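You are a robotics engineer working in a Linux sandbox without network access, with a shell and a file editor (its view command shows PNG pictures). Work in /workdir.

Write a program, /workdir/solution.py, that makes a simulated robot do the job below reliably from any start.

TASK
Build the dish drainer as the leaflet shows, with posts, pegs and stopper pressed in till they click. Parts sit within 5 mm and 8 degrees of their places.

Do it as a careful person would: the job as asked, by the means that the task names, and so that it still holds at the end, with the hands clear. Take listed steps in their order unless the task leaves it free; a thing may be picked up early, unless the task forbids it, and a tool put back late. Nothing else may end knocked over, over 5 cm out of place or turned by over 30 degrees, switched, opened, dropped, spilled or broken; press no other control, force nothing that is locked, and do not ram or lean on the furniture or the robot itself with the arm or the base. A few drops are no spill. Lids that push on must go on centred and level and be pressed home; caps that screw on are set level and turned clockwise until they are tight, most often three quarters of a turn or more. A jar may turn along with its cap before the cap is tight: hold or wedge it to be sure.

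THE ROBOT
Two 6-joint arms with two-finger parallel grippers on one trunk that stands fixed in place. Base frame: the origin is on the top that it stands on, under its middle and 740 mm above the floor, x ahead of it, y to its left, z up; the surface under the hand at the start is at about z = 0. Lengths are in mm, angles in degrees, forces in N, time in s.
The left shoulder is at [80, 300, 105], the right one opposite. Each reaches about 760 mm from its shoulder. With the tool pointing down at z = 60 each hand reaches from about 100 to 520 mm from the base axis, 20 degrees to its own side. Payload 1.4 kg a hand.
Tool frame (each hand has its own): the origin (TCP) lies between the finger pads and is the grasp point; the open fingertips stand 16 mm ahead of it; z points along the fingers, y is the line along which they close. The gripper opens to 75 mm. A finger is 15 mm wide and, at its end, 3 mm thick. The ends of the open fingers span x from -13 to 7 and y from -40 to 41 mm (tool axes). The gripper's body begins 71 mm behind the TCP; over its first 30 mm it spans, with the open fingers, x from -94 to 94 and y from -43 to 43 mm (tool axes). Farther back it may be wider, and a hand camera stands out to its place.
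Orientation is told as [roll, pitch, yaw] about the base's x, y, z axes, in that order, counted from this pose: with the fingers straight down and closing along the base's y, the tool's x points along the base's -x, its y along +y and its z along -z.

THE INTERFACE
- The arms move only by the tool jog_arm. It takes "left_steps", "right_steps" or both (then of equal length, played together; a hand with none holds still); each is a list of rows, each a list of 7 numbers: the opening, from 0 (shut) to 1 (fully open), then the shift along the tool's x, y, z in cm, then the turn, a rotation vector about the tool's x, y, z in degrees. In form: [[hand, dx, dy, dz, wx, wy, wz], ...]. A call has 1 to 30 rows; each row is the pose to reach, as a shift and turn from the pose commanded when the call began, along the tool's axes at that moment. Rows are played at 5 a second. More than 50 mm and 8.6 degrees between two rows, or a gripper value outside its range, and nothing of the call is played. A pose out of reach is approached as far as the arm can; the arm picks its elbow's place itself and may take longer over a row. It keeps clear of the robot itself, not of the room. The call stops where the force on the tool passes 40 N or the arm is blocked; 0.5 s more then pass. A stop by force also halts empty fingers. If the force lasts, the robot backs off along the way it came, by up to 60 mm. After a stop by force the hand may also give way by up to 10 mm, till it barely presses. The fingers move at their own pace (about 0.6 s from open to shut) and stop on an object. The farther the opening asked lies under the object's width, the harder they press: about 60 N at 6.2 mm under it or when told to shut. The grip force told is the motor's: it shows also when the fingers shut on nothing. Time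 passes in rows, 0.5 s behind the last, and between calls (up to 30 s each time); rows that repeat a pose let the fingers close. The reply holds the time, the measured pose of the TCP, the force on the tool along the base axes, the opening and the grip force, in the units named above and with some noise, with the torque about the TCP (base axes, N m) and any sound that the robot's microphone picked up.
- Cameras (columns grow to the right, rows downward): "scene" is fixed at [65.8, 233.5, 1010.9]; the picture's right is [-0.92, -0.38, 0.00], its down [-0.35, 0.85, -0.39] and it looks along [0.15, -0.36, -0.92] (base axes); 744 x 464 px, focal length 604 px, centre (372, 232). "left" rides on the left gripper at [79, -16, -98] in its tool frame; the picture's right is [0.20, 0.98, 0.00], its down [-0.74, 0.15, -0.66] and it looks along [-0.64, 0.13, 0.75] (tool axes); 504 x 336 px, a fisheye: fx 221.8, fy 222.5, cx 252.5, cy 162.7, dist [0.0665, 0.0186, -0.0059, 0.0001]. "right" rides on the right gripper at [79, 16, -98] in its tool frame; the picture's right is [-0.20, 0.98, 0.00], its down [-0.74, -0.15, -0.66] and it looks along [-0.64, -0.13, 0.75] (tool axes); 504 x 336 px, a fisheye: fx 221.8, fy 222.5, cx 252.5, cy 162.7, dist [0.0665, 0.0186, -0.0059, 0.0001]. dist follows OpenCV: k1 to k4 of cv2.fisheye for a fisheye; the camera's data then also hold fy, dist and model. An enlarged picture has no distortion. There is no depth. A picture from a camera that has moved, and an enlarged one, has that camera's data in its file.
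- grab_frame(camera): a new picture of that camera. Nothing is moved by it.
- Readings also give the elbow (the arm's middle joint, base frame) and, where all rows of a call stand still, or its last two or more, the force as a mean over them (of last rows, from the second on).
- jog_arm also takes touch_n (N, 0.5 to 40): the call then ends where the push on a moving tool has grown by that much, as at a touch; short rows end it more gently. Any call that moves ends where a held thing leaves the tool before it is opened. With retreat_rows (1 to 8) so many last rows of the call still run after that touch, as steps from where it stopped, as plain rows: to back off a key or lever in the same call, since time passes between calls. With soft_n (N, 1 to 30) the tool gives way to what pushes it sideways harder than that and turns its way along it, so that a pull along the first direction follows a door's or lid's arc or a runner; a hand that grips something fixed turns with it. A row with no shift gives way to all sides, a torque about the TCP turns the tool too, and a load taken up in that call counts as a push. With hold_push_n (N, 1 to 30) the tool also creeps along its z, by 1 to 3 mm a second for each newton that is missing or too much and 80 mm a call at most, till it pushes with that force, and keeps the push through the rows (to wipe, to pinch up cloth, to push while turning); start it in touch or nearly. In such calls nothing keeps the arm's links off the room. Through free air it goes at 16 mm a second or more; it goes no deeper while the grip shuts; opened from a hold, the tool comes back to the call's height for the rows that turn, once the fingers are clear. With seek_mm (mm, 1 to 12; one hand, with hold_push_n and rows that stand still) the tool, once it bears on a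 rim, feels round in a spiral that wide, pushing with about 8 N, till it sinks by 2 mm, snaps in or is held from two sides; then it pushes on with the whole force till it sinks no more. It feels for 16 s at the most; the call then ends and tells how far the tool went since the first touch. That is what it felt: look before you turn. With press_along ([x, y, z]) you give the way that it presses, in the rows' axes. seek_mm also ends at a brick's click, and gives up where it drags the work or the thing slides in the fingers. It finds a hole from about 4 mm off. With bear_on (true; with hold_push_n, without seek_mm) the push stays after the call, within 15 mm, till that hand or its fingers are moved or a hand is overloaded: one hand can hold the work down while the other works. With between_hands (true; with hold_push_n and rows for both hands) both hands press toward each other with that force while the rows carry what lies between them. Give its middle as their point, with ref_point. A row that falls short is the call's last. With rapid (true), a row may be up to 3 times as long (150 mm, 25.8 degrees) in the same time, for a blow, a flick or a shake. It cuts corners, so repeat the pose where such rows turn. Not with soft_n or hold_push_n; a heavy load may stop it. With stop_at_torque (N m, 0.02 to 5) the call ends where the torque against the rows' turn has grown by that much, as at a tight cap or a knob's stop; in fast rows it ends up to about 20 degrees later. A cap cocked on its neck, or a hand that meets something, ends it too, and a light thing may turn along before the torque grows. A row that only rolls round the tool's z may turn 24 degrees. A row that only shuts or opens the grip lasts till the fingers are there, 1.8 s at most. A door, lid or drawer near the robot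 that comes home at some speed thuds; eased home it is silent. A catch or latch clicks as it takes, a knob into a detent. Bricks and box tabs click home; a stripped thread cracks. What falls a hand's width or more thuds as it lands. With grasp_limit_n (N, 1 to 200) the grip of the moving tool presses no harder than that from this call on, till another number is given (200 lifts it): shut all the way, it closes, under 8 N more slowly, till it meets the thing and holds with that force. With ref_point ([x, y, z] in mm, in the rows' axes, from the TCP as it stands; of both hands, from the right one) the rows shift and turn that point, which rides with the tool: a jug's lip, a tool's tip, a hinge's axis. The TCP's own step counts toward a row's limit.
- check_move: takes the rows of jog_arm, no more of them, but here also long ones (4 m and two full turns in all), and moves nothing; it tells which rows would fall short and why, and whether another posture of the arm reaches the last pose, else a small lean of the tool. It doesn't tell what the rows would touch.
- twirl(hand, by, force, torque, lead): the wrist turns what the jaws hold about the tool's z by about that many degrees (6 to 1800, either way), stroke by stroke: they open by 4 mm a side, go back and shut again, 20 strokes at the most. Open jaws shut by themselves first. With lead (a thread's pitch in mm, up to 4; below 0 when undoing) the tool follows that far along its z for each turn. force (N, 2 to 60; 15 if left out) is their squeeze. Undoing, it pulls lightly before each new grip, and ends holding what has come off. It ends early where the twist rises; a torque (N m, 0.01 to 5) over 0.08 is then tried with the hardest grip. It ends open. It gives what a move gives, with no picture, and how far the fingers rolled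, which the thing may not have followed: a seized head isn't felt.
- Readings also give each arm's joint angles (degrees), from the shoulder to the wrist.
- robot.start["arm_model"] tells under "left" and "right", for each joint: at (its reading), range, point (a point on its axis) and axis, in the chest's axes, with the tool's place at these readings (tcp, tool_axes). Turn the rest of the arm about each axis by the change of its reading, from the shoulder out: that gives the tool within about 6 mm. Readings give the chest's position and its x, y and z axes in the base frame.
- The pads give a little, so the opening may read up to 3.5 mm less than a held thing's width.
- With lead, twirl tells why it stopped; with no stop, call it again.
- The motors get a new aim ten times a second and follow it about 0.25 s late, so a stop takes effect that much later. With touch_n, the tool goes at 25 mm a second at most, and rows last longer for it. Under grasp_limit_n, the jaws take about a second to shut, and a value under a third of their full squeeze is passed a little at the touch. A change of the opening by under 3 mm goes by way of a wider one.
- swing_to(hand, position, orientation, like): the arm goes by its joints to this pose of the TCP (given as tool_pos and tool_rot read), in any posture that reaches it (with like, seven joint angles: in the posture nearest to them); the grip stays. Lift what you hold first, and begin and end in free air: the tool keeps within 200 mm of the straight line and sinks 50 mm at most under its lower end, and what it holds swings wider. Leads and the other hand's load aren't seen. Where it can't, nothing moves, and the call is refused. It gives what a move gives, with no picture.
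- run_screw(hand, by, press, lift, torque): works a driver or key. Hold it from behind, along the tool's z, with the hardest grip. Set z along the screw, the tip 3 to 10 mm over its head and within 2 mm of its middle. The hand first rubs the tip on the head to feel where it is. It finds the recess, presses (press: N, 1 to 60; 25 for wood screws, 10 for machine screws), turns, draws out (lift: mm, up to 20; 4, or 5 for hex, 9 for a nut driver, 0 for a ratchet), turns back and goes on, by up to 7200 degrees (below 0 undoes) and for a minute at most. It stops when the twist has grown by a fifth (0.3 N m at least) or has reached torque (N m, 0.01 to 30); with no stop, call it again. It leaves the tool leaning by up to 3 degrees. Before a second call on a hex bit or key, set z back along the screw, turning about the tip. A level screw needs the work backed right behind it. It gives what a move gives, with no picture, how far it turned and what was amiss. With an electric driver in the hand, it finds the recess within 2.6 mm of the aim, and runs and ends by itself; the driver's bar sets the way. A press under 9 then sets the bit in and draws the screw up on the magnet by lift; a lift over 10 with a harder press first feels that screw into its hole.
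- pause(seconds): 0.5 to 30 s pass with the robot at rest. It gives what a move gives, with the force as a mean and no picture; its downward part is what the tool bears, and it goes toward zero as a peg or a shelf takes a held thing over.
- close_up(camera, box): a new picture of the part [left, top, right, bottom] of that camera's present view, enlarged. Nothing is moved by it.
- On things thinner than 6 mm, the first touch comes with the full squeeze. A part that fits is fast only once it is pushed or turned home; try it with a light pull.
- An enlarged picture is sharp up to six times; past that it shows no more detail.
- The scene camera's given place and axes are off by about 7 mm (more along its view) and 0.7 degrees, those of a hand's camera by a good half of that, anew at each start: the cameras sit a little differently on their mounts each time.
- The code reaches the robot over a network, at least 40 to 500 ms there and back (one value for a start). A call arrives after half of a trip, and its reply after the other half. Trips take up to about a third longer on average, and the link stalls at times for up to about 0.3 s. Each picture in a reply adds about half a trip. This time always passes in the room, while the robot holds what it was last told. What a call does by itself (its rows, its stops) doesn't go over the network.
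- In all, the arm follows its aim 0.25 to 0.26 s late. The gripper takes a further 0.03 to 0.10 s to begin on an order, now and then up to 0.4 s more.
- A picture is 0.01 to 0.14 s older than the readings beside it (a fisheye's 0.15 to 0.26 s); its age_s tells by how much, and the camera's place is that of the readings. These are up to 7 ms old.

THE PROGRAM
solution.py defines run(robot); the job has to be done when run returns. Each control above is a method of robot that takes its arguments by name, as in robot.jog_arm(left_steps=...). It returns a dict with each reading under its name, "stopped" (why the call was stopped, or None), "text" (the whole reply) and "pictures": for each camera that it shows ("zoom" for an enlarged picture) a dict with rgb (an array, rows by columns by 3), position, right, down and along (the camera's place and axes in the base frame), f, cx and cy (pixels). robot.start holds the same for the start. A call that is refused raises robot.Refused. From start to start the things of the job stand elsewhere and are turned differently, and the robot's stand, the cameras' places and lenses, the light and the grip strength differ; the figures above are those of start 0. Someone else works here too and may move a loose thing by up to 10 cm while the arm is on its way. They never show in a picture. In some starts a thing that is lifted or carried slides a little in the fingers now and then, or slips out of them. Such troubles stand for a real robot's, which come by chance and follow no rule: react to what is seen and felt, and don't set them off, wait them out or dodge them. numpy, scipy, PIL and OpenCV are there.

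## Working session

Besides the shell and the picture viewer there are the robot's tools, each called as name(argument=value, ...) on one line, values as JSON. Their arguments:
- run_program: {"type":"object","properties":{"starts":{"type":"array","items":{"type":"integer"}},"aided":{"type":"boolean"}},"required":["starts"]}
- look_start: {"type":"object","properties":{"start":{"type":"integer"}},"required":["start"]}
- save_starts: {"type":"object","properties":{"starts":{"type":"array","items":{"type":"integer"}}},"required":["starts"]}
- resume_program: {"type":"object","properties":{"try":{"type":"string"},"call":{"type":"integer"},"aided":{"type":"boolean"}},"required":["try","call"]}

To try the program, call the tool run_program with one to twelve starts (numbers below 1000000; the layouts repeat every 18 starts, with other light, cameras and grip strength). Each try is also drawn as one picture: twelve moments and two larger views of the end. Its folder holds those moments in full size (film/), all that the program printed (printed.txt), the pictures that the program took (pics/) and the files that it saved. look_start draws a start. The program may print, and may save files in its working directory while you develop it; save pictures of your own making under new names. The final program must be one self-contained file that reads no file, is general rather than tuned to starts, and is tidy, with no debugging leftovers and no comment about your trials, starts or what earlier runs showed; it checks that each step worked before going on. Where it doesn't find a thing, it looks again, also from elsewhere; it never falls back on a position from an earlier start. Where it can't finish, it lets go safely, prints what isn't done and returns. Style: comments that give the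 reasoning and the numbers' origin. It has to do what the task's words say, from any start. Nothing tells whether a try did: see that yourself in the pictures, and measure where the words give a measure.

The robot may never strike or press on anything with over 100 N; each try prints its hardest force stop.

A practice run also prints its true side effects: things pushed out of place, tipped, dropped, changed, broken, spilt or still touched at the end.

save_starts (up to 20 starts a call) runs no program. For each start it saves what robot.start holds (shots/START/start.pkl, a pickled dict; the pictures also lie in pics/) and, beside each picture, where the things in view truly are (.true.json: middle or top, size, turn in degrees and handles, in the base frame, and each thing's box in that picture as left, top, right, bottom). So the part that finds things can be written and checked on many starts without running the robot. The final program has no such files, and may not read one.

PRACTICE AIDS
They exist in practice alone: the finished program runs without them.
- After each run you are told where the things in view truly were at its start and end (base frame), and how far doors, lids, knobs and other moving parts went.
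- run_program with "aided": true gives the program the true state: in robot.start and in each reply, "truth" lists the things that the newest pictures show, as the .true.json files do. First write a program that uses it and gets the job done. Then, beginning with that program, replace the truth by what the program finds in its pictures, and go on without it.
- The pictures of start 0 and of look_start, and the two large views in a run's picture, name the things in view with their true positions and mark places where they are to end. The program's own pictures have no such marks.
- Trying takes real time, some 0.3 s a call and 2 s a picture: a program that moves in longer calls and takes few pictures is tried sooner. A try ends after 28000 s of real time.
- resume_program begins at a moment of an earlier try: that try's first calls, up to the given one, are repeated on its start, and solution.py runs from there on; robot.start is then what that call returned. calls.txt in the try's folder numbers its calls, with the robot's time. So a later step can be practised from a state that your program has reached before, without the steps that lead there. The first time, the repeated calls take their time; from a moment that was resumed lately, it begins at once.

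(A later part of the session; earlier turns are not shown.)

```bash
cd /workdir && grep -v " lag \| try " runs/042_start160/log.txt | cut -c1-200 | sed -n '1,75p' | grep -v "see scene"
```

```text
[0 1]   wall [array([ 100. , -704.5,    0. ]), array([ 500. , -708.5,    0. ])] 0.02921513597001421 [array([321.51,  86.44, 105.  ]), array([407.59,  86.38, 105.  ]), array([493.19,  86.15, 105.  ])]
[2 9]   route 1 0 9.2 [ 9.16 40.  ] [188.07 264.55] 267 False
[3 15]   route 1 0 40.0 [40. 40.] [190.48 169.62] 191 False
[5 28]   route 1 0 40.0 [40. 40.] [169.76 169.62] 170 False
[6 39]   route 1 0 40.0 [40. 40.] [264.04 264.55] 265 False
[8 48]   wall [array([ 100. , -706.5,    0. ]), array([ 500. , -706.5,    0. ])] 0.02876713123727352 [array([321.59,  86.46, 105.  ]), array([407.67,  86.38, 105.  ]), array([493.2 ,  86.13, 105.  ])]
[8 56]   route 1 0 25.3 [40.   25.33] [261.96 188.13] 262 False
[10 78]   see left tray 0.71 291 [-4.91  8.79 -6.19 -0.34  0.35  1.  ] [ 412.06 -257.66    0.02] True
[10 78]   see left holder 0.92 248 [-3.35  2.3   3.71  0.19  0.13  0.14] [234.89 -23.05  -0.01] True
[10 78]   see left rack 0.61 104 [ 0.73  0.19  0.09 -0.01  0.05 -0.05] [ 396.5  -606.78    0.02] True
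[10 79]   see left long rail 1.0 95 [ 0.11  0.35 -0.11 -0.03 -0.03 -0.06] [ 261.28 -318.48   -0.02] True
[10 79]   see left long rail 1.0 91 [ 0.01  0.24 -0.07 -0.02 -0.02 -0.  ] [ 199.75 -304.31   -0.01] True
[10 79]   see left short rail 1.0 43 [-0.11  0.26  0.1   0.   -0.01  0.11] [ 132.19 -162.4     0.01] True
[10 79]   route 1 0 40.0 [40. 40.] [166.26 185.25] 185 False
[12 87]   see right tray 0.87 496 [ 4.82  3.81  1.    0.96 -0.93 -0.31] [ 410.04 -257.45    0.01] True
[12 88]   see right long rail 1.0 95 [-0.65 -0.25 -0.69 -0.15  0.02  0.07] [ 258.55 -318.2    -0.07] True
[12 88]   see right long rail 1.0 127 [-0.02  0.03 -0.54 -0.13  0.03 -0.06] [ 196.5  -303.43   -0.04] True
[12 88]   see right short rail 1.0 44 [ 0.   -0.03 -0.23 -0.04  0.03 -0.03] [ 129.54 -161.16   -0.  ] True
[12 88]   see right cup 0.72 51 [ 0.06  0.22  0.07 -0.    0.    0.21] [  85.71 -444.4     0.01] True
[12 88]   see right stopper 1.0 20 [-0.35 -0.15  0.08  0.    0.    0.  ] [ 147.57 -288.57    0.02] True
[13 93] PLAN stopper right 14.3 [ 0.  0. 46.] [-0.17  0.   -0.98] [ 147.57 -288.57    0.02] [-0.  0.  1.] 8 
[14 96]  near 3.0 7.5
[14 97]   route 1 0 40.0 [40. 40.] [187.53 129.1 ] 188 False
[16 105]   see right tray 0.75 357 [-1.03 -0.01  2.59  0.21  0.13  0.11] [ 406.15 -258.31    0.05] True
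[16 105]   see right long rail 1.0 155 [ 0.01 -0.06 -0.2   0.02  0.02  0.04] [ 255.25 -318.32   -0.1 ] True
[16 105]   see right long rail 1.0 149 [-0.09  0.02 -0.17  0.01  0.01  0.04] [ 193.92 -303.7    -0.07] True
[16 105]   see right short rail 1.0 62 [-0.11  0.27  0.22  0.01  0.01 -0.01] [391.99 -68.53   0.04] True
[16 105]   see right cup 0.79 77 [-0.4   0.25  0.09 -0.03 -0.02  0.2 ] [  81.85 -444.55    0.02] True
[16 105]   see right cup 0.76 52 [-0.14  0.21  0.06  0.   -0.01  0.54] [ 193.71 -629.75    0.  ] True
[16 105]   see right stopper 0.89 24 [ 0.01  0.11  0.03 -0.    0.    0.  ] [ 144.56 -288.54    0.03] True
[16 106]   route 1 0 6.0 [38.72  6.03] [127.32  75.57] 127 False
[18 115]   see right long rail 1.0 102 [-0.41  1.28 -0.77  0.25  0.06 -0.02] [ 254.11 -319.26   -0.11] True
[18 115]   see right long rail 1.0 125 [-0.01  0.17 -0.02  0.04  0.02 -0.03] [ 192.61 -304.35   -0.09] True
[18 115]   see right short rail 1.0 62 [-0.07  0.29  0.   -0.   -0.01 -0.09] [ 126.13 -161.87   -0.06] True
[18 115]   see right cup 0.4 47 [-0.36  0.38  0.54  0.02  0.02 -0.03] [  80.76 -445.22    0.01] False
[18 115]   see right stopper 0.0 0 [0. 0. 0. 0. 0. 0.] [ 143.6  -289.31    0.03] False
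[18 115]   review right cup 0.4 118
[18 115]   see right cup 0.4 47 [-0.36  0.38  0.54  0.02  0.02 -0.03] [  80.76 -445.22    0.01] False
[18 115] TROUBLE not where it was: stopper
[18 115] MARK trouble
[24 127]   route 1 0 26.0 [26.03 40.  ] [190.89 264.55] 265 False
[25 130]   route 1 0 40.0 [40. 40.] [211.77 169.62] 212 False
[27 137]   route 1 0 40.0 [40. 40.] [169.75 169.62] 170 False
[28 141]   route 1 0 40.0 [40. 40.] [266.51 264.55] 267 False
[30 148]  look at [ 143.6  -289.31    0.  ] ['stopper']
[30 148]   route 1 0 25.8 [40.   25.76] [264.79 166.75] 265 False
[32 159]   see left tray 0.63 161 [-0.56 -0.3  -0.03 -0.2  -0.05  0.01] [ 405.28 -260.39    0.07] True
[32 159]   see left rack 0.68 224 [-0.52 -0.67  1.57  0.21 -0.23  0.15] [ 384.69 -610.29    0.1 ] True
[32 159]   see left long rail 1.0 110 [0.02 0.15 0.12 0.01 0.01 0.03] [ 254.05 -320.29   -0.08] True
[32 159]   see left long rail 1.0 123 [-0.06  0.11  0.29  0.03  0.02  0.06] [ 192.71 -305.1    -0.06] True
[32 159]   see left short rail 1.0 75 [-0.07  0.34  0.68  0.06 -0.01  0.09] [ 127.44 -162.2    -0.01] True
[32 159]   see left cup 0.63 12 [-0.01  0.05  0.06  0.01  0.01 -0.01] [  79.98 -445.18    0.01] True
[32 159]   see left cup 0.83 25 [ 0.06  0.   -0.06 -0.01  0.    0.14] [ 190.41 -631.16   -0.  ] True
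[32 162]  look at [ 153. -399.   10.] ['stopper']
[32 162]  look at [ 225. -243.   10.] ['stopper']
[32 163]   route 3 0 25.2 [25.24 40.  ] [162.79 264.55] 265 False
[33 169]   route 1 0 40.0 [40. 40.] [169.69 152.12] 170 False
[36 178]   see right tray 0.77 333 [ 0.06  0.05  0.14 -0.01 -0.07  0.06] [ 405.45 -262.11    0.01] True
[36 178]   see right long rail 1.0 152 [-0.05 -0.05 -0.03  0.02  0.03  0.02] [ 253.91 -320.7    -0.09] True
[36 178]   see right short rail 1.0 50 [-0.09 -0.02 -0.12 -0.02  0.02 -0.01] [392.87 -71.72   0.02] True
[36 178]   see right short rail 1.0 49 [ 0.07 -0.03 -0.07 -0.01 -0.   -0.01] [ 127.55 -162.2    -0.01] True
[36 178]   see right cup 0.76 48 [-0.14 -0.04  0.16 -0.02  0.01  0.  ] [  79.89 -445.26    0.02] True
[36 183]   lead stopper [ 110.59 -359.92   13.06] [ 0.43  0.89 -0.15] 1.0 [(0.93, 30)] True (np.float64(0.9333333333333333), np.False_)
[36 183]   lead stopper [ 111.13 -357.66   17.05] [ 0.44  0.89 -0.12] 0.85 [(0.97, 29)] True (np.float64(0.8206896551724138), np.False_)
[36 183]   lead stopper [ 120.51 -333.32   48.51] [ 0.15  0.17 -0.97] 0.85 [(0.81, 32)] False False
[36 183]   lead stopper [ 120.45 -333.24   48.75] [ 0.15  0.17 -0.97] 0.85 [(0.81, 31)] False False
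[36 183]   lead stopper [ 122.76 -325.39   58.35] [ 0.11  0.04 -0.99] 0.85 [(0.74, 31)] False False
```

```bash
cd /workdir && ls && wc -l src/*.py && cat tmp/lg.sh && grep -n "TROUBLE\|STOP\|STUCK\|WIDER\|OUTVOTED" runs/042_start170/log.txt | head -40; cat runs/042_start170/printed.txt | tail -20
```

```text
build.sh
final.sh
keep
pics
runs
shots
solution.py
src
start0
tmp
   102 src/a_base.py
   449 src/b_vision.py
   180 src/c_parts.py
   108 src/d_arm.py
   392 src/e_world.py
   266 src/f_find.py
   491 src/g_plan.py
   190 src/h_hand.py
   235 src/i_look.py
   471 src/j_job.py
  2884 total
#!/bin/bash
# lg.sh RUN|RUN_startK FROM TO [see|all]
f=$(ls -d /workdir/runs/$1* | head -1)/log.txt
awk -v a=${2:-0} -v b=${3:-99999} '{n=substr($1,2)+0; if($1 !~ /^\[/ || (n>=a && n<=b)) print}' $f | if [ -z "$4" ]; then grep -v -e '   lag' -e '  try' -e '  route [0-9]' -e 'text {' -e '  see'; elif [ "$4" = see ]; then grep -v -e '   lag' -e '  try' -e '  route [0-9]'; else cat; fi | cut -c1-230
57:[17 99] TROUBLE not where it was: stopper
536:[279 1026] TROUBLE not where it was: post
854:[463 1616]   WIDER long rail 0.73 187
stopper: not where it was: stopper
post: not where it was: post
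The dish drainer is built.
```

```bash
cd /workdir && cat src/j_job.py
```

```text
# ---------------------------------------------------------------- setting a part in

class Insertion:
    """Brings the part that a hand holds over its seat, aims by eye, and lowers it."""

    def __init__(self, job, hand, seat):
        self.job, self.hand, self.seat = job, hand, seat
        self.arm, self.part, self.tray = hand.arm, hand.arm.held, job.world.tray
        self.kind, self.depth = self.part.kind, DEPTH[self.part.kind]
        self.helper = None  # the other hand, once its camera watches too
        self.clicks = hand.clicks

    def clicked(self):
        return self.hand.clicks > self.clicks

    def at(self, height):
        """The tool's pose with the part that high above its seat."""
        return raised(self.tray.pose() @ self.seat, height) @ inv(self.part.relative())

    def misses(self):
        """Where each of the part's feet or holes is, seen from its place."""
        return apply(inv(self.tray.pose() @ self.seat) @ self.part.pose(), TIPS[self.kind]) - TIPS[self.kind]

    def height(self):
        return self.misses()[:, 2].max()

    def doubt(self):
        """By how many mm the sideways misses are unsure."""
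        belief, tray, part = self.job.world.belief, self.tray, self.part
        _, J = belief.slope(lambda x: inv(tray.pose(x)) @ part.pose(x), np.union1d(tray.own, part.unknowns()), belief.x)
        return max(math.sqrt(np.trace(moved_to(J @ belief.P @ J.T, pose(-tip))[:2, :2])) for tip in TIPS[self.kind])

    def watched(self):
        """The points for a second camera: a part's foot, or a rail's ends, the one far from its own camera first."""
        tips = apply(self.part.pose(), TIPS[self.kind])
        if self.kind not in RAILS:
            return [tips.mean(0)]
        return sorted(tips, key=lambda tip: -np.linalg.norm(tip - self.arm.camera.pose()[:3, 3]))

    def hover(self):
        hand = self.hand
        hand.grasp = hand.grasp.moved(inv(self.part.relative()))
        costs, turns = rate_putting(self.job.world, self.arm, self.part, self.seat, [hand.grasp], ease=3.0)
        log(' put cost', costs)  # dbg
        if not np.isfinite(costs[0]):
            raise Trouble('no room to set in the ' + self.kind)
        self.seat = self.seat @ turns[0]
        self.job.draw_near(hand, lambda: self.at(self.depth + HOVER), self.tray)

    def measure(self, shot, load=True, close=False):
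        """Measures the tray and, with `load`, the held part."""
        job, tray, part = self.job, self.tray, self.part
        pins = [post for post in job.world.all('post') if post.home and self.kind in RAILS]
        own = shot.arm is self.arm
        fit = job.observe(shot, tray, None if close else STRAYED, pins, 0.4 if own else 0.5)
        if own and fit.denies():
            tray.lose()
            raise Trouble('the tray has been moved')
        if load and own:
            job.observe(shot, part, in_hand(SLID, part), least=0.4)
        elif load and not job.observe(shot, part, least=0.55).shows(0.55) and self.kind not in RAILS:
            job.observe(shot, part, in_hand(SLID, part), least=0.7)  # its own camera sees it edge-on and may have erred
        show(job, shot)  # dbg

    def measure_above(self):
        """A rail's ends stick out from under the hand, so the scene camera's close-ups can show them."""
        scene = self.job.look('scene')
        for point in self.watched():
            if scene.shows(point + ring(14, 0, 8)).mean() > 0.6:
                self.measure(self.job.zoom(scene, point, 60), close=True)
        log(' above', np.round(self.misses(), 1).tolist(), round(self.doubt(), 2))  # dbg

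    def measure_aside(self):
        """One camera is unsure along its line of sight; the other hand's looks across that line."""
        job, other, point = self.job, self.job.other(self.hand), self.watched()[0]
        if self.helper:
            shot = job.look(other.name)
        else:
            own = self.arm.camera.pose()[:3, 3]
            shot = job.view(point, 280.0, [other], own) or job.view(point, 420.0, [other], own)
        if shot:
            self.helper = other
            job.correct(shot)
            if self.kind in RAILS:
                self.measure(shot)
            self.measure(job.zoom(shot, point, 55), close=True)
        log(' aside', np.round(self.misses(), 1).tolist(), round(self.doubt(), 2), bool(shot))  # dbg

    def aim(self):
        """Comes down to just over the rim till the camera finds it well within the catch; tells whether it may go in."""
        for turn in range(4):
            # A rail's far end may hang lower than it seems and drag on its pin, so each try stays higher.
            clear = self.depth + 4 + (2 + 2 * turn) * (self.kind in RAILS)
            self.hand.approach(self.at(clear + HOVER - 4), self.at(clear))
            log(' aim ', np.round(self.misses(), 1).tolist())  # dbg
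            if self.hand.force()[2] > 12:  # it touches already, so it hangs lower in the fingers than it seemed
                log(' touches', self.hand.force())  # dbg
                self.part.loosen(in_hand(SLID, self.part))
                return False
            # So near the dark hole, the part's own outline is misleading.
            self.measure(self.job.look(self.hand.name), load=False)
            log(' tips', np.round(self.misses(), 1).tolist(), round(self.doubt(), 2))  # dbg
            miss = np.linalg.norm(self.misses()[:, :2], axis=1).max() / CATCH[self.kind]
            if miss < 0.6 + 0.1 * turn:
                break
        return miss < 2

    def press(self, feel):
        """Pushes a plug, a hoop or a cup in; tells whether it is home."""
        hand, plugged = self.hand, self.kind in PLUGGED

        def home():
            return self.clicked() if plugged else self.height() < 4

        def on_rim():
            return not home() and self.height() > 9

        hand.sink(self.height() - (self.depth - 3))
        log(' sunk', np.round(self.misses(), 1).tolist(), hand.force())  # dbg
        hand.push(5, 9)  # lightly at first: a hard push on the rim bends the wrist aside and drags the tray
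        log(' pushed', np.round(self.misses(), 1).tolist(), hand.force(), home())  # dbg
        if self.kind == 'cup' and not home():  # it hangs on a corner; a wider search would twist it in the fingers
            hand.push(6, 10, seek_mm=2)
            log(' sought', np.round(self.misses(), 1).tolist(), hand.force(), home())  # dbg
        elif feel and on_rim():
            hand.push(8, 10, seek_mm=5)
            log(' sought', np.round(self.misses(), 1).tolist(), hand.force(), home())  # dbg
        for force in (20, 28, 30) if plugged else (8, 12):
            if not home() and not on_rim():
                hand.push(force, 5)
        return home()

    def thread(self):
        """Lowers a rail onto its two pins; tells whether both went in.

        An end that rests on its pin makes too little force to be felt, so the cameras check.
        """
        self.hand.sink(self.misses()[:, 2].mean() - (self.depth - 12))
        self.arm.set_slack([0.3, 0.3, 0.3, 1.2, 1.2, 1.0])
        self.measure(self.job.look(self.hand.name))
        self.measure_above()
        if self.helper:
            self.measure(self.job.look(self.helper.name))
        misses = self.misses()
        log(' half', np.round(misses, 1).tolist(), self.hand.force())  # dbg
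        self.arm.set_slack(Arm.SLACK)
        entered = misses[:, 2].max() < self.depth - 6 and np.abs(misses[:, :2]).max() < 5
        if entered and misses[:, 2].min() > EARLY[self.kind] + 1:
            self.hand.sink(misses[:, 2].min() - EARLY[self.kind])
        return entered

    def back_out(self):
        """Lifts the part for another try; tells whether it came free. A plug that doesn't is fast, click or no click."""
        self.hand.anchor()
        height = self.depth + HOVER - min(self.misses()[:, 2].min(), self.depth - 6)
        return self.job.lift(self.hand, height, doubtful=self.kind in PLUGGED and self.height() < 6)

    def release(self):
        job, hand, part = self.job, self.hand, self.part
        back = hand.grasp.moved(inv(part.relative())).back
        proven = self.kind in PLUGGED and self.clicked()
        hand.let_go()
        part.put(self.tray, self.seat, CLICKED if self.kind in PLUGGED else IN_HOLE[self.kind])
        part.home = True
        if self.kind not in RAILS:
            hand.anchor()
        hand.line(self.arm.pose() @ pose((0, 0, -back)), rest=0 if proven else 4)
        self.tray.loosen(NUDGED)
        if not proven:
            shot = job.look(hand.name)
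            job.observe(shot, self.tray, STRAYED, least=0.4)
            job.verify(shot, part)
            show(job, shot)  # dbg

    def run(self):
        hand, part = self.hand, self.part
        self.hover()
        for attempt in range(4):
            self.tray.loosen(NUDGED)
            part.loosen(in_hand(0.3 * GRIPPED, part))
            self.measure(self.job.look(hand.name))
            log(' tips', np.round(self.misses(), 1).tolist(), round(self.doubt(), 2))  # dbg
            if self.kind in RAILS:
                self.measure_above()
            if attempt or self.doubt() > max(0.6 * CATCH[self.kind], 0.95):
                self.measure_aside()
            shift, turn = gap(hand.grasp.G, inv(part.relative()))
            if shift > 8 or turn > 6:  # it has slid, so the hand needs another posture
                self.hover()
                self.measure(self.job.look(hand.name), load=False)
            home = self.aim() and (self.thread() if self.kind in RAILS else self.press(feel=attempt > 0))
            log(' in', np.round(self.misses(), 1).tolist(), hand.force(), home)  # dbg
            if home or not self.back_out():
                return self.release()
        raise Trouble('the %s does not go in' % self.kind)


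# ---------------------------------------------------------------- the job

class Job(Lookout):
    setbacks = 0  # the steps that have failed since a part last went in

    def loaded(self):
        return next((hand for hand in self.hands.values() if hand.arm.held), None)

    def verify(self, shot, part):
        if self.observe(shot, part, least=0.4).denies():
            part.lose()
            raise Trouble('the %s is not in its seat' % part.kind)

    def lift(self, hand, height, doubtful, rest=4):
        """Raises the held part; tells whether it came free. If the tray comes along, both are set down again."""
        there, tray = hand.arm.pose(), self.world.tray
        hand.line(raised(there, height), rest=4 if doubtful else rest)
        if doubtful and self.observe_loose(self.look(hand.name), tray, 0.4).denies():
            log(' STUCK')  # dbg
            hand.line(there, rest=0)
            tray.loosen(3 * NUDGED)
            return False
        return True

    def sight(self, hand, part):
        """Measures a part that stands in front of the hand, and what it stands in."""
        shot, board = self.look(hand.name), part.parent
        if isinstance(board, Arm):
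            self.correct(shot)
            part.loosen(spread(2.5, 1.0))  # the two arms' errors don't cancel
            self.observe(shot, part, spread(7, 4))
            if part.kind == 'stopper':  # too little of it shows beside the giver's fingers
                shot = self.zoom(shot, part.middle(part.pose()), 45)
                self.observe(shot, part)
            show(self, shot)  # dbg
            return
        if board:
            board.loosen(NUDGED)
            if self.observe_loose(shot, board, 0.4).denies():
                board.lose()
                raise Trouble('the %s has been moved' % board.kind)
            fit = self.observe(shot, part)
        else:
            self.correct(shot, but=part)
            part.loosen(level(NUDGED, part.pose()))
            fit = self.observe_loose(shot, part)
        self.review(shot, [part, board], 300)
        show(self, shot)  # dbg
        # A part that is merely hidden is taken where it was last seen, if the open fingers allow for the doubt.
        if not fit.shows() and (fit.total >= 10 or self.world.doubt(hand.arm, hand.arm.true_angles(), part) > 3.5):
            part.lose()
        if self.missing():
            raise Trouble('not where it was: ' + ', '.join(t.kind for t in self.missing()))

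    def take(self, plan):
        """Picks a part up, or takes it over from the other hand."""
        part, grasp, arm, back, at = plan.part, plan.grasp, plan.arm, plan.back, plan.at
        hand, giver, opening = self.hands[arm.name], self.loaded(), plan.opening(self.world)
        log('PLAN', part.kind, arm.name, round(plan.cost, 1), grasp.G[:3, 3], grasp.G[:3, 2], part.pose()[:3, 3], part.pose()[:3, 2], round(opening - grasp.width), 'HANDOVER' if giver else '')  # dbg
        if giver:
            self.go(giver, plan.giving)
            shot = self.look(giver.name)
            self.correct(shot)
            self.observe(shot, part, in_hand(SLID, part), least=0.4)
            show(self, shot)  # dbg
        hand.fingers(opening)
        self.draw_near(hand, lambda: at(back), part)
        for _ in range(3):
            self.sight(hand, part)
            log(' pre', twist(arm.pose(), at(back)) * [1, 1, 1, 57, 57, 57])  # dbg
            shift, turn = gap(arm.pose(), at(back))
            if shift < 7 and turn < 3:
                break
            hand.line(at(back))
        for turn in range(3):
            hand.approach(at(back - 2), at(), 3.5)  # slowly, since the joints trail their aims unequally
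            off = twist(arm.pose(), at())
            log(' at', off * [1, 1, 1, 57, 57, 57], hand.force())  # dbg
            if np.abs(off[:3] / [2.5 if part.kind in PLUGGED else 4.5, 1.8, 2.0]).max() < 1 + 0.3 * turn:
                break
        height, on_tray = lift_of(part), part.astray and (np.abs((inv(self.world.tray.pose()) @ part.pose())[:2, 3]) < 170).all()
        hand.fingers(0.0)
        off = twist(arm.pose(), at())
        log(' shut', arm.opening, off * [1, 1, 1, 57, 57, 57], hand.force())  # dbg
        if not max(grasp.width - 5, 0.6) < arm.opening < grasp.width + 3:  # the pads give by up to 3.5 mm
            hand.fingers(max(opening, min(arm.opening + 8, 75)))
            hand.line(at(back), rest=0)
            if not giver:
                part.lose()
            raise Trouble('the fingers missed the ' + part.kind)
        # The pads centre and square what they grip; only a hoop can swing round its tube.
        held = nudged(np.eye(4), off * [1, 0, 1, part.kind == 'hoop', 1, 0]) @ inv(grasp.G)
        part.put(arm, held, 0.0)
        part.loosen(in_hand(GRIPPED + 0.15 * SLID * bool(giver or part.astray), part))
        arm.held, hand.grasp = part, grasp
        if giver:
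            giver.let_go()
            giver.line(giver.arm.pose() @ pose((0, 0, -giver.grasp.back - 20)), rest=0)
        elif not self.lift(hand, height, on_tray, rest=0):
            hand.let_go()
            part.lose()
            raise Trouble('the %s is caught in the tray' % part.kind)

    def choose(self, kind, seat, tried):
        """A plan for one of the parts of that kind: a stray one first, else the first of a row."""
        world = self.world
        parts = [p for p in world.all(kind) if p.known and not p.home]
        loose = [p for p in parts if p.parent in (None, world.tray)]
        if world.occupant(world.tray, seat):  # it has to come out and be pressed in properly
            parts = loose = [world.occupant(world.tray, seat)]
        rows = [([p], 0, 0.0) for p in parts if p not in loose]
        for group, handovers, ease in [(loose, 0, 0.0), (loose, 2, 0.0), *rows, (parts, 2, 0.0), (parts, 2, 3.0), (parts, 2, 7.0)]:
            plans = [plan_picking(world, p, seat, handovers, ease, tried) for p in group]
            if any(plans):
                plan = min(filter(None, plans), key=lambda option: option.cost)
                tried.append((plan.arm, plan.grasp))
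                return plan
        raise DeadEnd('no way to take the ' + kind)

    def regrasp(self, seat, tried):
        """Stands the held part on the table or passes it from hand to hand, till it is held so that it can be set in."""
        stood = False
        for _ in range(4):
            hand = self.loaded()
            arm, part = hand.arm, hand.arm.held
            held = hand.grasp.moved(inv(part.relative()))
            if np.isfinite(rate_putting(self.world, arm, part, seat, [held], ease=3.0)[0][0]):
                return
            if not stood and self.set_down(standing=True):
                stood, plan = True, self.choose(part.kind, seat, tried)
            else:
                plan = plan_handover(self.world, arm, held, seat)
            if plan is None:
                raise Trouble('no way to hand over the ' + part.kind)
            self.take(plan)

    def set_down(self, standing):
        """Leaves the held part on an empty piece of the table; tells whether there was a way to."""
        hand = self.loaded()
        arm, part = hand.arm, hand.arm.held
        if standing and part.kind not in STEADY or plan_unloading(self.world, arm, standing) is None:
            return False
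        shot = self.look(hand.name)
        self.observe(shot, part, in_hand(SLID, part), least=0.4)
        T = plan_unloading(self.world, arm, standing)
        if T is None:
            return False
        log('SET DOWN', standing, T[:3, 3], T[:3, 2])  # dbg
        self.go(hand, angles(arm.base, raised(T, 50)))
        self.correct(self.look(hand.name))
        hand.approach(raised(T, 25), T)
        there, back = part.pose(), hand.grasp.moved(inv(part.relative())).back
        hand.let_go()
        if standing:
            part.put(None, flat(*there[:2, 3], yaw_of(there)), 4 * NUDGED)
        else:
            part.lose()
        hand.line(arm.pose() @ pose((0, 0, -back)), rest=0)
        return True

    def unload(self):
        if self.loaded() and not (self.set_down(standing=True) or self.set_down(standing=False)):
            raise Trouble('no room to put down the ' + self.loaded().arm.held.kind)

    def mount(self, kind, seat):
        """Gets a part of that kind into that seat, and starts over from what it sees whenever a step fails."""
        tried, troubles, failures = [], [], 0  # failures counts those with the part in the hand
        for attempt in range(7):
            try:
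                if attempt:
                    for hand in self.hands.values():
                        hand.withdraw()
                if failures >= 2:
                    self.unload()
                shot = self.look('scene')
                self.review(shot)
                show(self, shot)  # dbg
                if self.missing():
                    for hand in self.hands.values():
                        hand.rise(190)
                    self.look_round(self.overview())
                if self.loaded() and self.loaded().arm.held.kind != kind:
                    self.unload()
                    continue
                if self.world.done(seat) or not self.world.tray.known:
                    return
                if not self.loaded():
                    self.take(self.choose(kind, seat, tried))
                self.regrasp(seat, tried)
                Insertion(self, self.loaded(), seat).run()
                self.setbacks = 0
                return
            except Trouble as why:
                print('%s: %s' % (kind, why))
                log('TROUBLE', why); mark(self, 'trouble')  # dbg
                failures = failures + 1 if self.loaded() else 0
                troubles.append(str(why))
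                self.setbacks += 1
                if isinstance(why, DeadEnd):
                    raise
                if troubles.count(str(why)) == 4:
                    return

    def inspect(self):
        """Looks whether the parts that sit loosely are still in their seats; in case of doubt, also from another side."""
        world, eye = self.world, None
        doubted = [part for part in world.standing_in(world.tray) if part.kind not in PLUGGED]
        for _ in range(2):
            shot = self.view(apply(world.tray.pose(), (0, 0, 50)), 340.0, unlike=eye)
            if not shot or not self.observe_loose(shot, world.tray, 0.4).shows(0.4):
                return
            fits = [self.observe(shot, part, IN_HOLE[part.kind], least=0.4) for part in doubted]  # it may shift within its play
            show(self, shot)  # dbg
            doubted = [part for part, fit in zip(doubted, fits) if (fit.denies() if eye is None else not fit.shows(0.4))]
            if not doubted:
                return
            eye = shot.pose()[:3, 3]
        for part in doubted:
            part.lose()

    def open_seats(self):
        return [(kind, seat) for kind, seat in SEATS if not self.world.done(seat)]

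    def fill(self, seats):
        """Mounts a part in each of these seats, if what carries it is there. Returns those with no way to take their part."""
        carriers, put_off = {'long rail': ['post'], 'short rail': ['post', 'long rail']}, []
        for kind, seat in seats:
            if self.world.tray.given_up:
                raise Trouble('there is no tray')
            if self.setbacks > 14:  # going on would only scatter the parts
                raise Trouble('one try after another has failed')
            if not any(other in carriers.get(kind, []) for other, _ in self.open_seats()):
                try:
                    self.mount(kind, seat)
                except DeadEnd:
                    put_off.append((kind, seat))
                mark(self, 'done %d %s' % ([s is seat or gap(s, seat)[0] < 1 for _, s in SEATS].index(True), kind))  # dbg
        return put_off

    def build(self):
        """The leaflet's steps in their order; then once more for what the inspection finds amiss."""
        for _ in range(2):
            for thing in self.world.things:
                thing.given_up &= thing is self.world.leaflet
            put_off = []  # a part that is hemmed in may be free once the next step has taken its neighbours away
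            for step in dict(self.open_seats()):
                put_off = self.fill(put_off + [(kind, seat) for kind, seat in self.open_seats() if kind == step])
            if self.world.tray.known:
                self.inspect()
            if not self.open_seats():
                break

    def finish(self):
        """Leaves the hands empty, drawn in and well above the work."""
        if self.loaded():
            self.loaded().withdraw()
            self.unload()
        for hand in self.hands.values():
            hand.rise(190)
        for hand in self.hands.values():
            self.park(hand, 10 * hand.arm.side)


def run(robot):
    job = Job(robot)
    for step in (job.survey, job.build, job.finish):
        try:
            step()
        except Trouble as why:
            print('Stopped:', why)
    undone = [kind for kind, _ in job.open_seats()]
    print('Not mounted: ' + ', '.join(undone) if undone else 'The dish drainer is built.')
```

```bash
cd /workdir && cat src/i_look.py
```

```text
# ---------------------------------------------------------------- looking

NUDGED = spread((1.5, 1.5, 0.1), (0.05, 0.05, 0.5))  # how far a thing shifts as it is worked on
STRAYED = spread((7, 7, 2), (0.5, 0.5, 4))           # how far round its place a picture is searched
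GRIPPED = spread((0.9, 0.4, 1.1), (2.0, 0.6, 0.6))   # a part in the fingers, in the tool's axes
SLID = spread((4, 1, 5), (3, 8, 2))                  # the same, if it has slid


def in_hand(cov, part):
    """A covariance along the tool's axes, for the part that the tool holds. The pads keep a rail from rolling."""
    firm = np.diag([1, 1, 1, 0.25 if part.kind in RAILS else 1, 1, 1])
    return moved_to(firm @ cov @ firm, inv(part.relative()))


class Lookout:
    """Takes pictures, moves the hands' cameras to good views, and keeps the belief up to date."""

    def __init__(self, robot):
        self.robot, self.world = robot, World(robot.start)
        self.hands = {name: Hand(robot, self.world, name) for name in BASES}
        self.views = 0  # seeds the choice of views, so that a second look comes from elsewhere

    def other(self, hand):
        return next(h for h in self.hands.values() if h is not hand)

    def park(self, hand, heading=None, way=None):
        """Draws a hand in, clear of the other arm and of the `way` that one is about to go."""
        postures = self.world.other(hand.arm).true_angles()[None] if way is None else way
        try:
            hand.travel(parking(self.world, hand.arm, heading, postures), rest=0)
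        except Trouble:  # it stays where it is, and the other arm's routes go round it
            log(' park failed', sys.exc_info()[1])  # dbg
            pass

    def go(self, hand, q):
        """Travels to a posture. The other arm steps out of the way, unless it holds something."""
        arm, other = hand.arm, self.other(hand)
        way = np.linspace(arm.true_angles(), q, 5)
        if not other.arm.held and arm_gap(other.arm, other.arm.true_angles()[None], arm, way)[0] < 70:
            self.park(other, way=way)
        hand.travel(q)

    def draw_near(self, hand, goal, thing):
        """Travels to the tool pose goal() by that thing; if that is tight for what is known, with a look from above first."""
        arm = hand.arm
        q = angles(arm.base, goal())
        doubt = self.world.doubt(arm, q, thing)
        room, opening = Room(self.world, arm, other_arm=False), max(hand.grip, arm.opening)
        log(' near', round(doubt, 1), round(room.gaps(q[None], opening, arm.load()).min(), 1))  # dbg
        if room.gaps(q[None], opening, arm.load()).min() < 4 * doubt - 3:
            self.go(hand, room.way_up(q, 45, opening)[-1])
            self.correct(self.look(hand.name))
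        self.go(hand, angles(arm.base, goal()))

    def look(self, camera):
        pic = self.robot.grab_frame(camera=camera)['pictures'][camera]
        shot = Shot(self.world, camera, pic)
        keep(self, shot, pic)  # dbg
        return shot

    def zoom(self, shot, point, size):
        """A close-up of a picture just taken, which shows `size` mm round that point."""
        half = max(size * shot.view.f[0] / np.linalg.norm(point - shot.pose()[:3, 3]), 35)
        middle = np.clip(shot.pixels(point), half, [shot.view.w - half, shot.view.h - half])
        box = [int(v) for v in np.r_[middle - half, middle + half]]
        pic = self.robot.close_up(camera=shot.name, box=box)['pictures']['zoom']
        close = Shot(self.world, shot.name, pic, shot)
        keep(self, close, pic)  # dbg
        return close

    def view(self, point, distance=380.0, hands=None, unlike=None):
        """A picture of that point from whichever free hand gets the better view; None if neither gets there."""
        self.views += 1
        options = [(vantage(self.world, hand.arm, point, self.views, distance, unlike), hand)
                   for hand in hands or self.hands.values() if not hand.arm.held]
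        for _, q, hand in sorted([(*found, hand) for found, hand in options if found], key=lambda option: option[0]):
            try:
                self.go(hand, q)
                if hand.grip < 75:  # out of the picture's middle
                    hand.fingers(75.0)
                return self.look(hand.name)
            except Trouble:
                log(' view failed', sys.exc_info()[1])  # dbg
                continue
        return None

    def observe(self, shot, thing, wider=None, along=(), least=0.45):
        """Corrects the belief by the thing's edges; `wider` is how far it may have strayed meanwhile."""
        world = self.world
        fit = world.match(shot, thing, along=along)
        if wider is not None and (fit.share < 0.75 or thing.kind in RAILS):
            other = world.match(shot, thing, wider, along)
            # A rail that has shifted lengthwise still matches in all but its ends.
            needed = 0.05 if thing.kind in RAILS else 0.12
            if other.share > max(fit.share + needed, least) and other.count > max(fit.count + 3, 14) and other.surprise < 20:
                log('  WIDER', thing.kind, round(fit.share, 2), fit.count)  # dbg
                thing.loosen(wider)
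                fit = other
        before = inv(shot.pose()) @ thing.pose()  # dbg
        if fit.shows(least):
            world.accept(shot, thing, fit)
        log('  see', shot.name, thing.kind, round(fit.share, 2), fit.count, twist(before, fit.T) * [1, 1, 1, 57, 57, 57], thing.pose()[:3, 3], fit.shows(least))  # dbg
        return fit

    def observe_loose(self, shot, thing, least=0.45):
        """The same for a thing on the table, with what stands in it."""
        return self.observe(shot, thing, level(STRAYED, thing.pose()), self.world.standing_in(thing), least)

    def in_sight(self, shot, thing):
        corners = np.vstack(thing.shape.pieces)
        return shot.shows(apply(thing.pose(), np.vstack([corners, (corners + corners.mean(0)) / 2]))).mean()

    def landmarks(self, shot, least):
        """The things on the table of which the picture should show that share."""
        return [t for t in self.world.loose() if t.known and t is not self.world.leaflet and self.in_sight(shot, t) > least]

    def poll(self, shot, things):
        """Corrects the belief by each of the things in turn. Returns how many more of them are found than missed."""
        fits = [self.observe(shot, thing, along=self.world.standing_in(thing), least=0.5) for thing in things]
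        return sum(fit.shows(0.5) - fit.denies() for fit in fits)

    def correct(self, shot, but=None):
        """Corrects the camera's arm, and the things, by all that is in sight.

        An unsure camera may take a rail for its twin, or go by a thing that has been moved. Then the
        other things outvote it, and the arm's errors are learnt anew with another thing in the lead.
        """
        belief, things = self.world.belief, [thing for thing in self.landmarks(shot, 0.4) if thing is not but]
        before, eye = (belief.x.copy(), belief.P.copy()), shot.pose()
        votes = self.poll(shot, things)
        shift, turn = gap(eye, shot.pose())
        if not shot.arm or votes > 0 or (votes > -2 and shift < 8 and turn < 1):
            return
        log('  OUTVOTED', votes, shift, turn)  # dbg
        for lead in range(len(things)):
            belief.x, belief.P = copy.deepcopy(before)
            shot.arm.forget()
            if self.poll(shot, things[lead:] + things[:lead]) >= 2:
                log('  RELEARNT', lead)  # dbg
                return
        belief.x, belief.P = before

    def review(self, shot, but=(), reach=2000.0):
        """Notices which of the things within reach of the camera have been moved."""
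        for thing in self.landmarks(shot, 0.6):
            if thing not in but and gap(thing.pose(), shot.pose())[0] < reach:
                fit = self.world.match(shot, thing, along=self.world.standing_in(thing))
                if fit.share < 0.6: log('  review', shot.name, thing.kind, round(fit.share, 2), fit.total)  # dbg
                if fit.share < 0.45 and self.observe_loose(shot, thing, 0.6).denies():
                    log('  LOST', thing.kind)  # dbg
                    thing.lose()

    def missing(self):
        return [t for t in self.world.loose() if not t.known and not t.given_up]

    def take_stock(self, shot):
        """Corrects the known things by this picture, and looks for the others in it."""
        world, failed = self.world, set()
        self.correct(shot)
        find_jars(world, shot)
        for thing in self.missing():
            # The leaflet is found by the tray, and its pictures could pass for the smaller parts.
            needs = {'leaflet': world.tray, 'stopper': world.leaflet, 'short rail': world.leaflet}.get(thing.kind)
            if thing.astray:
                search_stray(world, shot, thing)
            elif needs not in self.missing() and thing.kind not in failed and not search(world, shot, thing):
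                failed.add(thing.kind)
        show(self, shot)  # dbg

    def overview(self, scene=None):
        """A scene picture of the whole table: the arms step aside twice."""
        for headings in ({'left': 40, 'right': 70}, {'right': -50, 'left': -10}):
            for name, heading in headings.items():
                self.park(self.hands[name], heading)
            shot = self.look('scene')
            scene = shot.fill_from(scene) if scene else shot
        return scene

    def least_seen(self, sought, doubt):
        """The middle of the piece of table where the sought thing most likely is, given what was seen of each."""
        world, x, y = self.world, GRID[..., 0], GRID[..., 1]
        free = (x > -40) & (x < 560) & (y > world.right_edge() + 10) & (y < min([jar[1] for jar in world.jars] + [380]))
        likely = 0.02 + (sought.last is not None and np.exp(-((GRID - sought.last[:2, 3]) ** 2).sum(-1) / 150 ** 2))
        things = [] if sought.astray else world.known()  # a dropped part may lie on other things
        solids = FEET['left'] + FEET['right'] + MAST + [s for t in things for s in placed(t.kind, t.pose())]
        free[free] = solid_gaps(np.c_[GRID[free], np.full(free.sum(), 10.0), np.zeros(free.sum())], solids) > 5
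        blurred = cv2.GaussianBlur(doubt * free * likely, (0, 0), 40 / CELL)
        return np.r_[GRID[np.unravel_index((blurred * free).argmax(), x.shape)], 10]

    def look_round(self, scene):
        """Takes stock in a scene picture, then looks from above at hints, or where least was seen, till nothing is missing."""
        world, doubt, shot = self.world, np.ones(GRID.shape[:2]), scene
        for turn in range(20):
            if shot:
                strays = [t for t in self.missing() if t.astray]
                self.take_stock(shot)
                close = 1.0 if shot is scene else np.linalg.norm(GRID - shot.pose()[:2, 3], axis=-1) < 330
                doubt *= 1 - (0.6 if strays else 0.9) * close * from_above(shot, unexplained(world, shot), 10)
            world.leaflet.given_up |= turn == 8  # it is then kept clear of wherever it could be
            if not self.missing():
                return
            sought = max(self.missing(), key=lambda t: t.hint[0])
            if sought.hint[1] is not None and turn % 3 != 2:
                at, sought.hint = sought.hint[1], (0.0, None)
            else:
                at = self.least_seen(sought, doubt)
            log(' look at', at, [t.kind for t in self.missing()])  # dbg
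            doubt *= 1 - 0.6 * (np.linalg.norm(GRID - at[:2], axis=-1) < 70)
            shot = self.view(at, 280.0 if sought.astray and sought.kind != 'long rail' else 380.0,
                             unlike=sought.shots[0].pose()[:3, 3] if sought.shots else None)
        lost = self.missing()
        for thing in lost:
            thing.given_up = True
        raise Trouble('not found: ' + ', '.join(t.kind for t in lost))

    def survey(self):
        world = self.world
        for name in BASES:
            world.calibrate(Shot(world, name, self.robot.start['pictures'][name]))
        scene = Shot(world, 'scene', self.robot.start['pictures']['scene'])
        find_jars(world, scene)
        find_wall(world, scene)
        for hand in self.hands.values():  # up, before anything is known of what stands round the hands
            hand.rise(190)
        scene = self.overview(scene)
        find_jars(world, scene)
        find_wall(world, scene)
        self.look_round(scene)
        # Each arm's errors are learnt from a safe height before it goes down.
        for name, thing in (('left', world.holder), ('right', world.tray)):
            shot = self.view(thing.pose()[:3, 3] - [30, 0, 0], hands=[self.hands[name]])
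            if shot:
                self.take_stock(shot)
```

```bash
cd /workdir && cat src/h_hand.py
```

```text
# ---------------------------------------------------------------- moving a hand

class Trouble(Exception):
    """A step didn't work; the text says why."""


class DeadEnd(Trouble):
    """Trying again at once would end in the same way."""


class Hand:
    """Drives one arm to true poses, making up for its errors and for the friction in its joints."""

    RUN_UP = np.radians([0.5, 0.35, 0.5, 0.8, 0.9, 1.2])  # more than each joint's friction and play

    def __init__(self, robot, world, name):
        self.robot, self.world, self.name, self.arm = robot, world, name, world.arms[name]
        self.command = self.arm.read   # rows count from the commanded pose, so it is kept track of
        self.grip, self.grasp = 75.0, None
        # A joint comes to rest short of its command by bias + way * band; both are learnt on the way.
        self.way, self.bias = np.zeros(6), np.zeros(6)
        self.band = np.radians([0.12, 0.2, 0.25, 0.4, 0.38, 0.6])
        self.reply, self.clicks = robot.start, 0

    def call(self, control, **args):
        try:
            self.reply = getattr(self.robot, control)(**args)
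        except self.robot.Refused as why:
            raise Trouble(str(why)) from why
        self.world.absorb(self.reply)
        self.clicks += 'snap' in self.reply['text'] or 'click' in self.reply['text']
        return self.reply

    def force(self):
        return np.array(self.reply[self.name + '_ft_force'])

    def play(self, poses, **options):
        """Plays commanded poses as rows; returns why the robot stopped, or None."""
        for k in range(0, len(poses), 30):
            steps = [inv(self.command) @ T for T in poses[k:k + 30]]
            rows = [[self.grip / 75, *(D[:3, 3] / 10), *np.degrees(rotvec(D))] for D in steps]
            reply = self.call('jog_arm', **{self.name + '_steps': np.array(rows).tolist()}, **options)
            stopped = reply['stopped'] or ('out of reach' if 'out of reach' in reply['text'] else None)
            self.command = poses[k + len(steps) - 1]
            if stopped and not options:
                log('  STOP', brief(reply['text']))  # dbg
                self.anchor()
            self.check_load()
            if stopped:
                return stopped
        return None

    def check_load(self):
        """Shut fingers that have lost their part close all the way."""
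        part = self.arm.held
        if part and self.grip == 0 and self.arm.opening < self.grasp.width / 4:
            self.arm.held = None
            part.lose()
            raise Trouble('the %s slipped out of the fingers' % part.kind)

    def anchor(self):
        """After a push or a stop the commanded pose is unknown; a swing on the spot sets it anew."""
        T = self.arm.read
        try:
            self.call('swing_to', hand=self.name, position=T[:3, 3].tolist(),
                      orientation=Rotation.from_matrix(T[:3, :3] @ DOWN).as_euler('xyz', degrees=True).tolist(),
                      like=list(self.reply[self.name + '_joint angles']))
        except Trouble:  # refused; after a stop the command is the reading anyway
            log('  swing refused')  # dbg
            pass
        self.command = T

    def follow(self, path, rest=4):
        """Goes through true postures, one a row, and comes to rest at the last."""
        arm, poses, goals = self.arm, [], []
        last, moved = arm.true_angles(), np.zeros(6, bool)
        for q in path:
            going = np.abs(q - last) > math.radians(0.03)
            self.way, last, moved = np.where(going, np.sign(q - last), self.way), np.where(going, q, last), moved | going
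            goals.append(arm.reading_for(q, self.way))
            aim = goals[-1] + self.bias + self.way * self.band
            T = links(arm.base, aim)[6]
            before = poses[-1] if poses else self.command
            shift, turn = gap(before, T)
            n = int(max(shift / 45, turn / 8)) + 1  # a row may be 50 mm and 8.6 degrees
            poses += [blend(before, T, (k + 1) / n) for k in range(n)]
        if len(goals) > 2:
            arm.pass_through(goals[len(goals) // 2])
            arm.pass_through(goals[-1] - self.way * math.radians(0.3) * moved)
        stopped = self.play(poses + poses[-1:] * rest)
        if stopped:
            raise Trouble(stopped)
        lag = goals[-1] - arm.q
        if rest >= 4: log('   lag', np.degrees(lag), self.way * moved, 'band', np.degrees(self.band), 'bias', np.degrees(self.bias), self.force())  # dbg
        if rest >= 4 and np.abs(lag).max() > math.radians(2.5):  # friction makes for 1 degree at the most
            raise Trouble('something holds the %s arm back' % self.name)
        if rest >= 4 and np.linalg.norm(self.force()) < 5:  # in touch, the lag tells nothing about friction
            surprise = np.clip(lag, -0.01, 0.01) * moved
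            self.bias += 0.35 * surprise
            self.band = np.clip(self.band + 0.2 * self.way * surprise, 0.0005, 0.025)

    def straight(self, A, B, step):
        """True postures along the straight line from A to B, both included."""
        shift, turn = gap(A, B)
        n = int(max(shift, 3 * turn) / step) + 1
        path = angles(self.arm.base, np.array([blend(A, B, k / n) for k in range(n + 1)]))
        if leeway(self.arm.reading_for(path[1:])).min() < -3:
            raise Trouble('out of reach')
        return path

    def line(self, T, step=10.0, rest=4):
        self.follow(self.straight(self.arm.pose(), T, step)[1:], rest)

    def approach(self, A, B, step=8.0):
        """Goes to A and on to B. Friction holds a joint short of its aim, so each gets a run-up from a known side."""
        path = self.straight(A, B, min(step, 0.6 * gap(A, B)[0]))
        travel = path[-1] - path[0]
        way = np.where(travel < -0.25 * self.RUN_UP, -1, 1)
        path[:2] -= np.outer([1, 0.5], way * np.maximum(self.RUN_UP - way * travel, 0))
        self.follow([*self.straight(self.arm.pose(), A, 12)[1:-1], path[0], *path])

    def rise(self, height):
        arm = self.arm
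        more = height - arm.pose()[2, 3]
        if more > 0:
            self.follow(Room(self.world, arm).way_up(arm.true_angles(), more, max(self.grip, arm.opening)), rest=0)

    def withdraw(self):
        """Gets up and away from wherever a step has failed."""
        arm = self.arm
        self.anchor()
        try:
            if self.grip == 0 and not arm.held:
                self.fingers(min(arm.opening + 10, 75))
            if arm.pose()[2, 3] < (180 if arm.held else 140):
                self.line(raised(arm.pose(), 35) if arm.held else arm.pose() @ pose((0, 0, -35)), rest=0)
        except Trouble:  # the part is gone, or the arm is at a limit; it can still rise in some other way
            pass
        self.rise(210 if arm.held else 190)

    def travel(self, goal, rest=4):
        """Moves to the true posture `goal` round all that is in the way, more slowly where it is tight."""
        arm = self.arm
        legs = Room(self.world, arm).route(arm.true_angles(), goal, max(self.grip, arm.opening), arm.load())
        if legs is None:
            raise Trouble('no free way for the %s arm' % self.name)
        path = []
        for q, gaps in legs:
            T = links(arm.base, q)[6]
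            pace = np.clip(0.9 * np.array([gaps[max(k - 6, 0):k + 8].min() for k in range(len(q))]), 10, 36)
            rows = [max(d / v, a / 7, 60 * np.abs(b).max() / 8)
                    for (d, a), v, b in zip(map(gap, T, T[1:]), pace, np.diff(q, axis=0))]
            clock = np.r_[0, np.cumsum(rows)]
            ticks = np.linspace(0, clock[-1], int(clock[-1]) + 2)[1:]
            path += list(np.stack([np.interp(ticks, clock, q[:, j]) for j in range(6)], 1))
            path += path[-1:] * (2 if gaps[-1] < FAR else 0)  # the arm trails its command and would cut the corner
        self.follow(path, rest)

    def downward(self, slanted=False):
        """The true way down, in the axes of the rows; or the way down slanted towards the wrist, as far as that leans."""
        arm = self.arm
        lever = links(arm.base, arm.true_angles())[3][:3, 3] - arm.pose()[:3, 3]
        step = 12 * unit(lever * [1, 1, -1] if slanted else [0, 0, -1])
        lower = arm.reading_for(angles(arm.base, pose(step) @ arm.pose()), arm.way)
        return unit(self.command[:3, :3].T @ (links(arm.base, lower)[6] - arm.read)[:3, 3])

    def sink(self, depth):
        """Goes straight down, or till it touches. It leaves the sideways aim alone, so that no joint has to turn back.

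        Much faster than 6 mm a second, the joints trail so unequally that the tool drifts a mm or two towards the robot.
        """
        down = self.downward()
        poses = [self.command @ pose(d * down) for d in np.linspace(0, depth, int(abs(depth) / 1.2) + 2)[1:]]
        if self.play(poses + poses[-1:] * 3, touch_n=12):  # well over what the joints' friction feigns
            self.anchor()

    def push(self, force, rows, **options):
        """Presses down with that force. Under a hard push a leaning wrist yields outward, which would drag the tray."""
        along = self.downward(slanted=force > 15)
        self.play([self.command] * rows, hold_push_n=force, press_along=along.tolist(), **options)

    def fingers(self, opening):
        self.grip = opening
        self.play([self.command] * 2)

    def let_go(self):
        self.arm.held = None
        self.fingers(self.grasp.opening)
```

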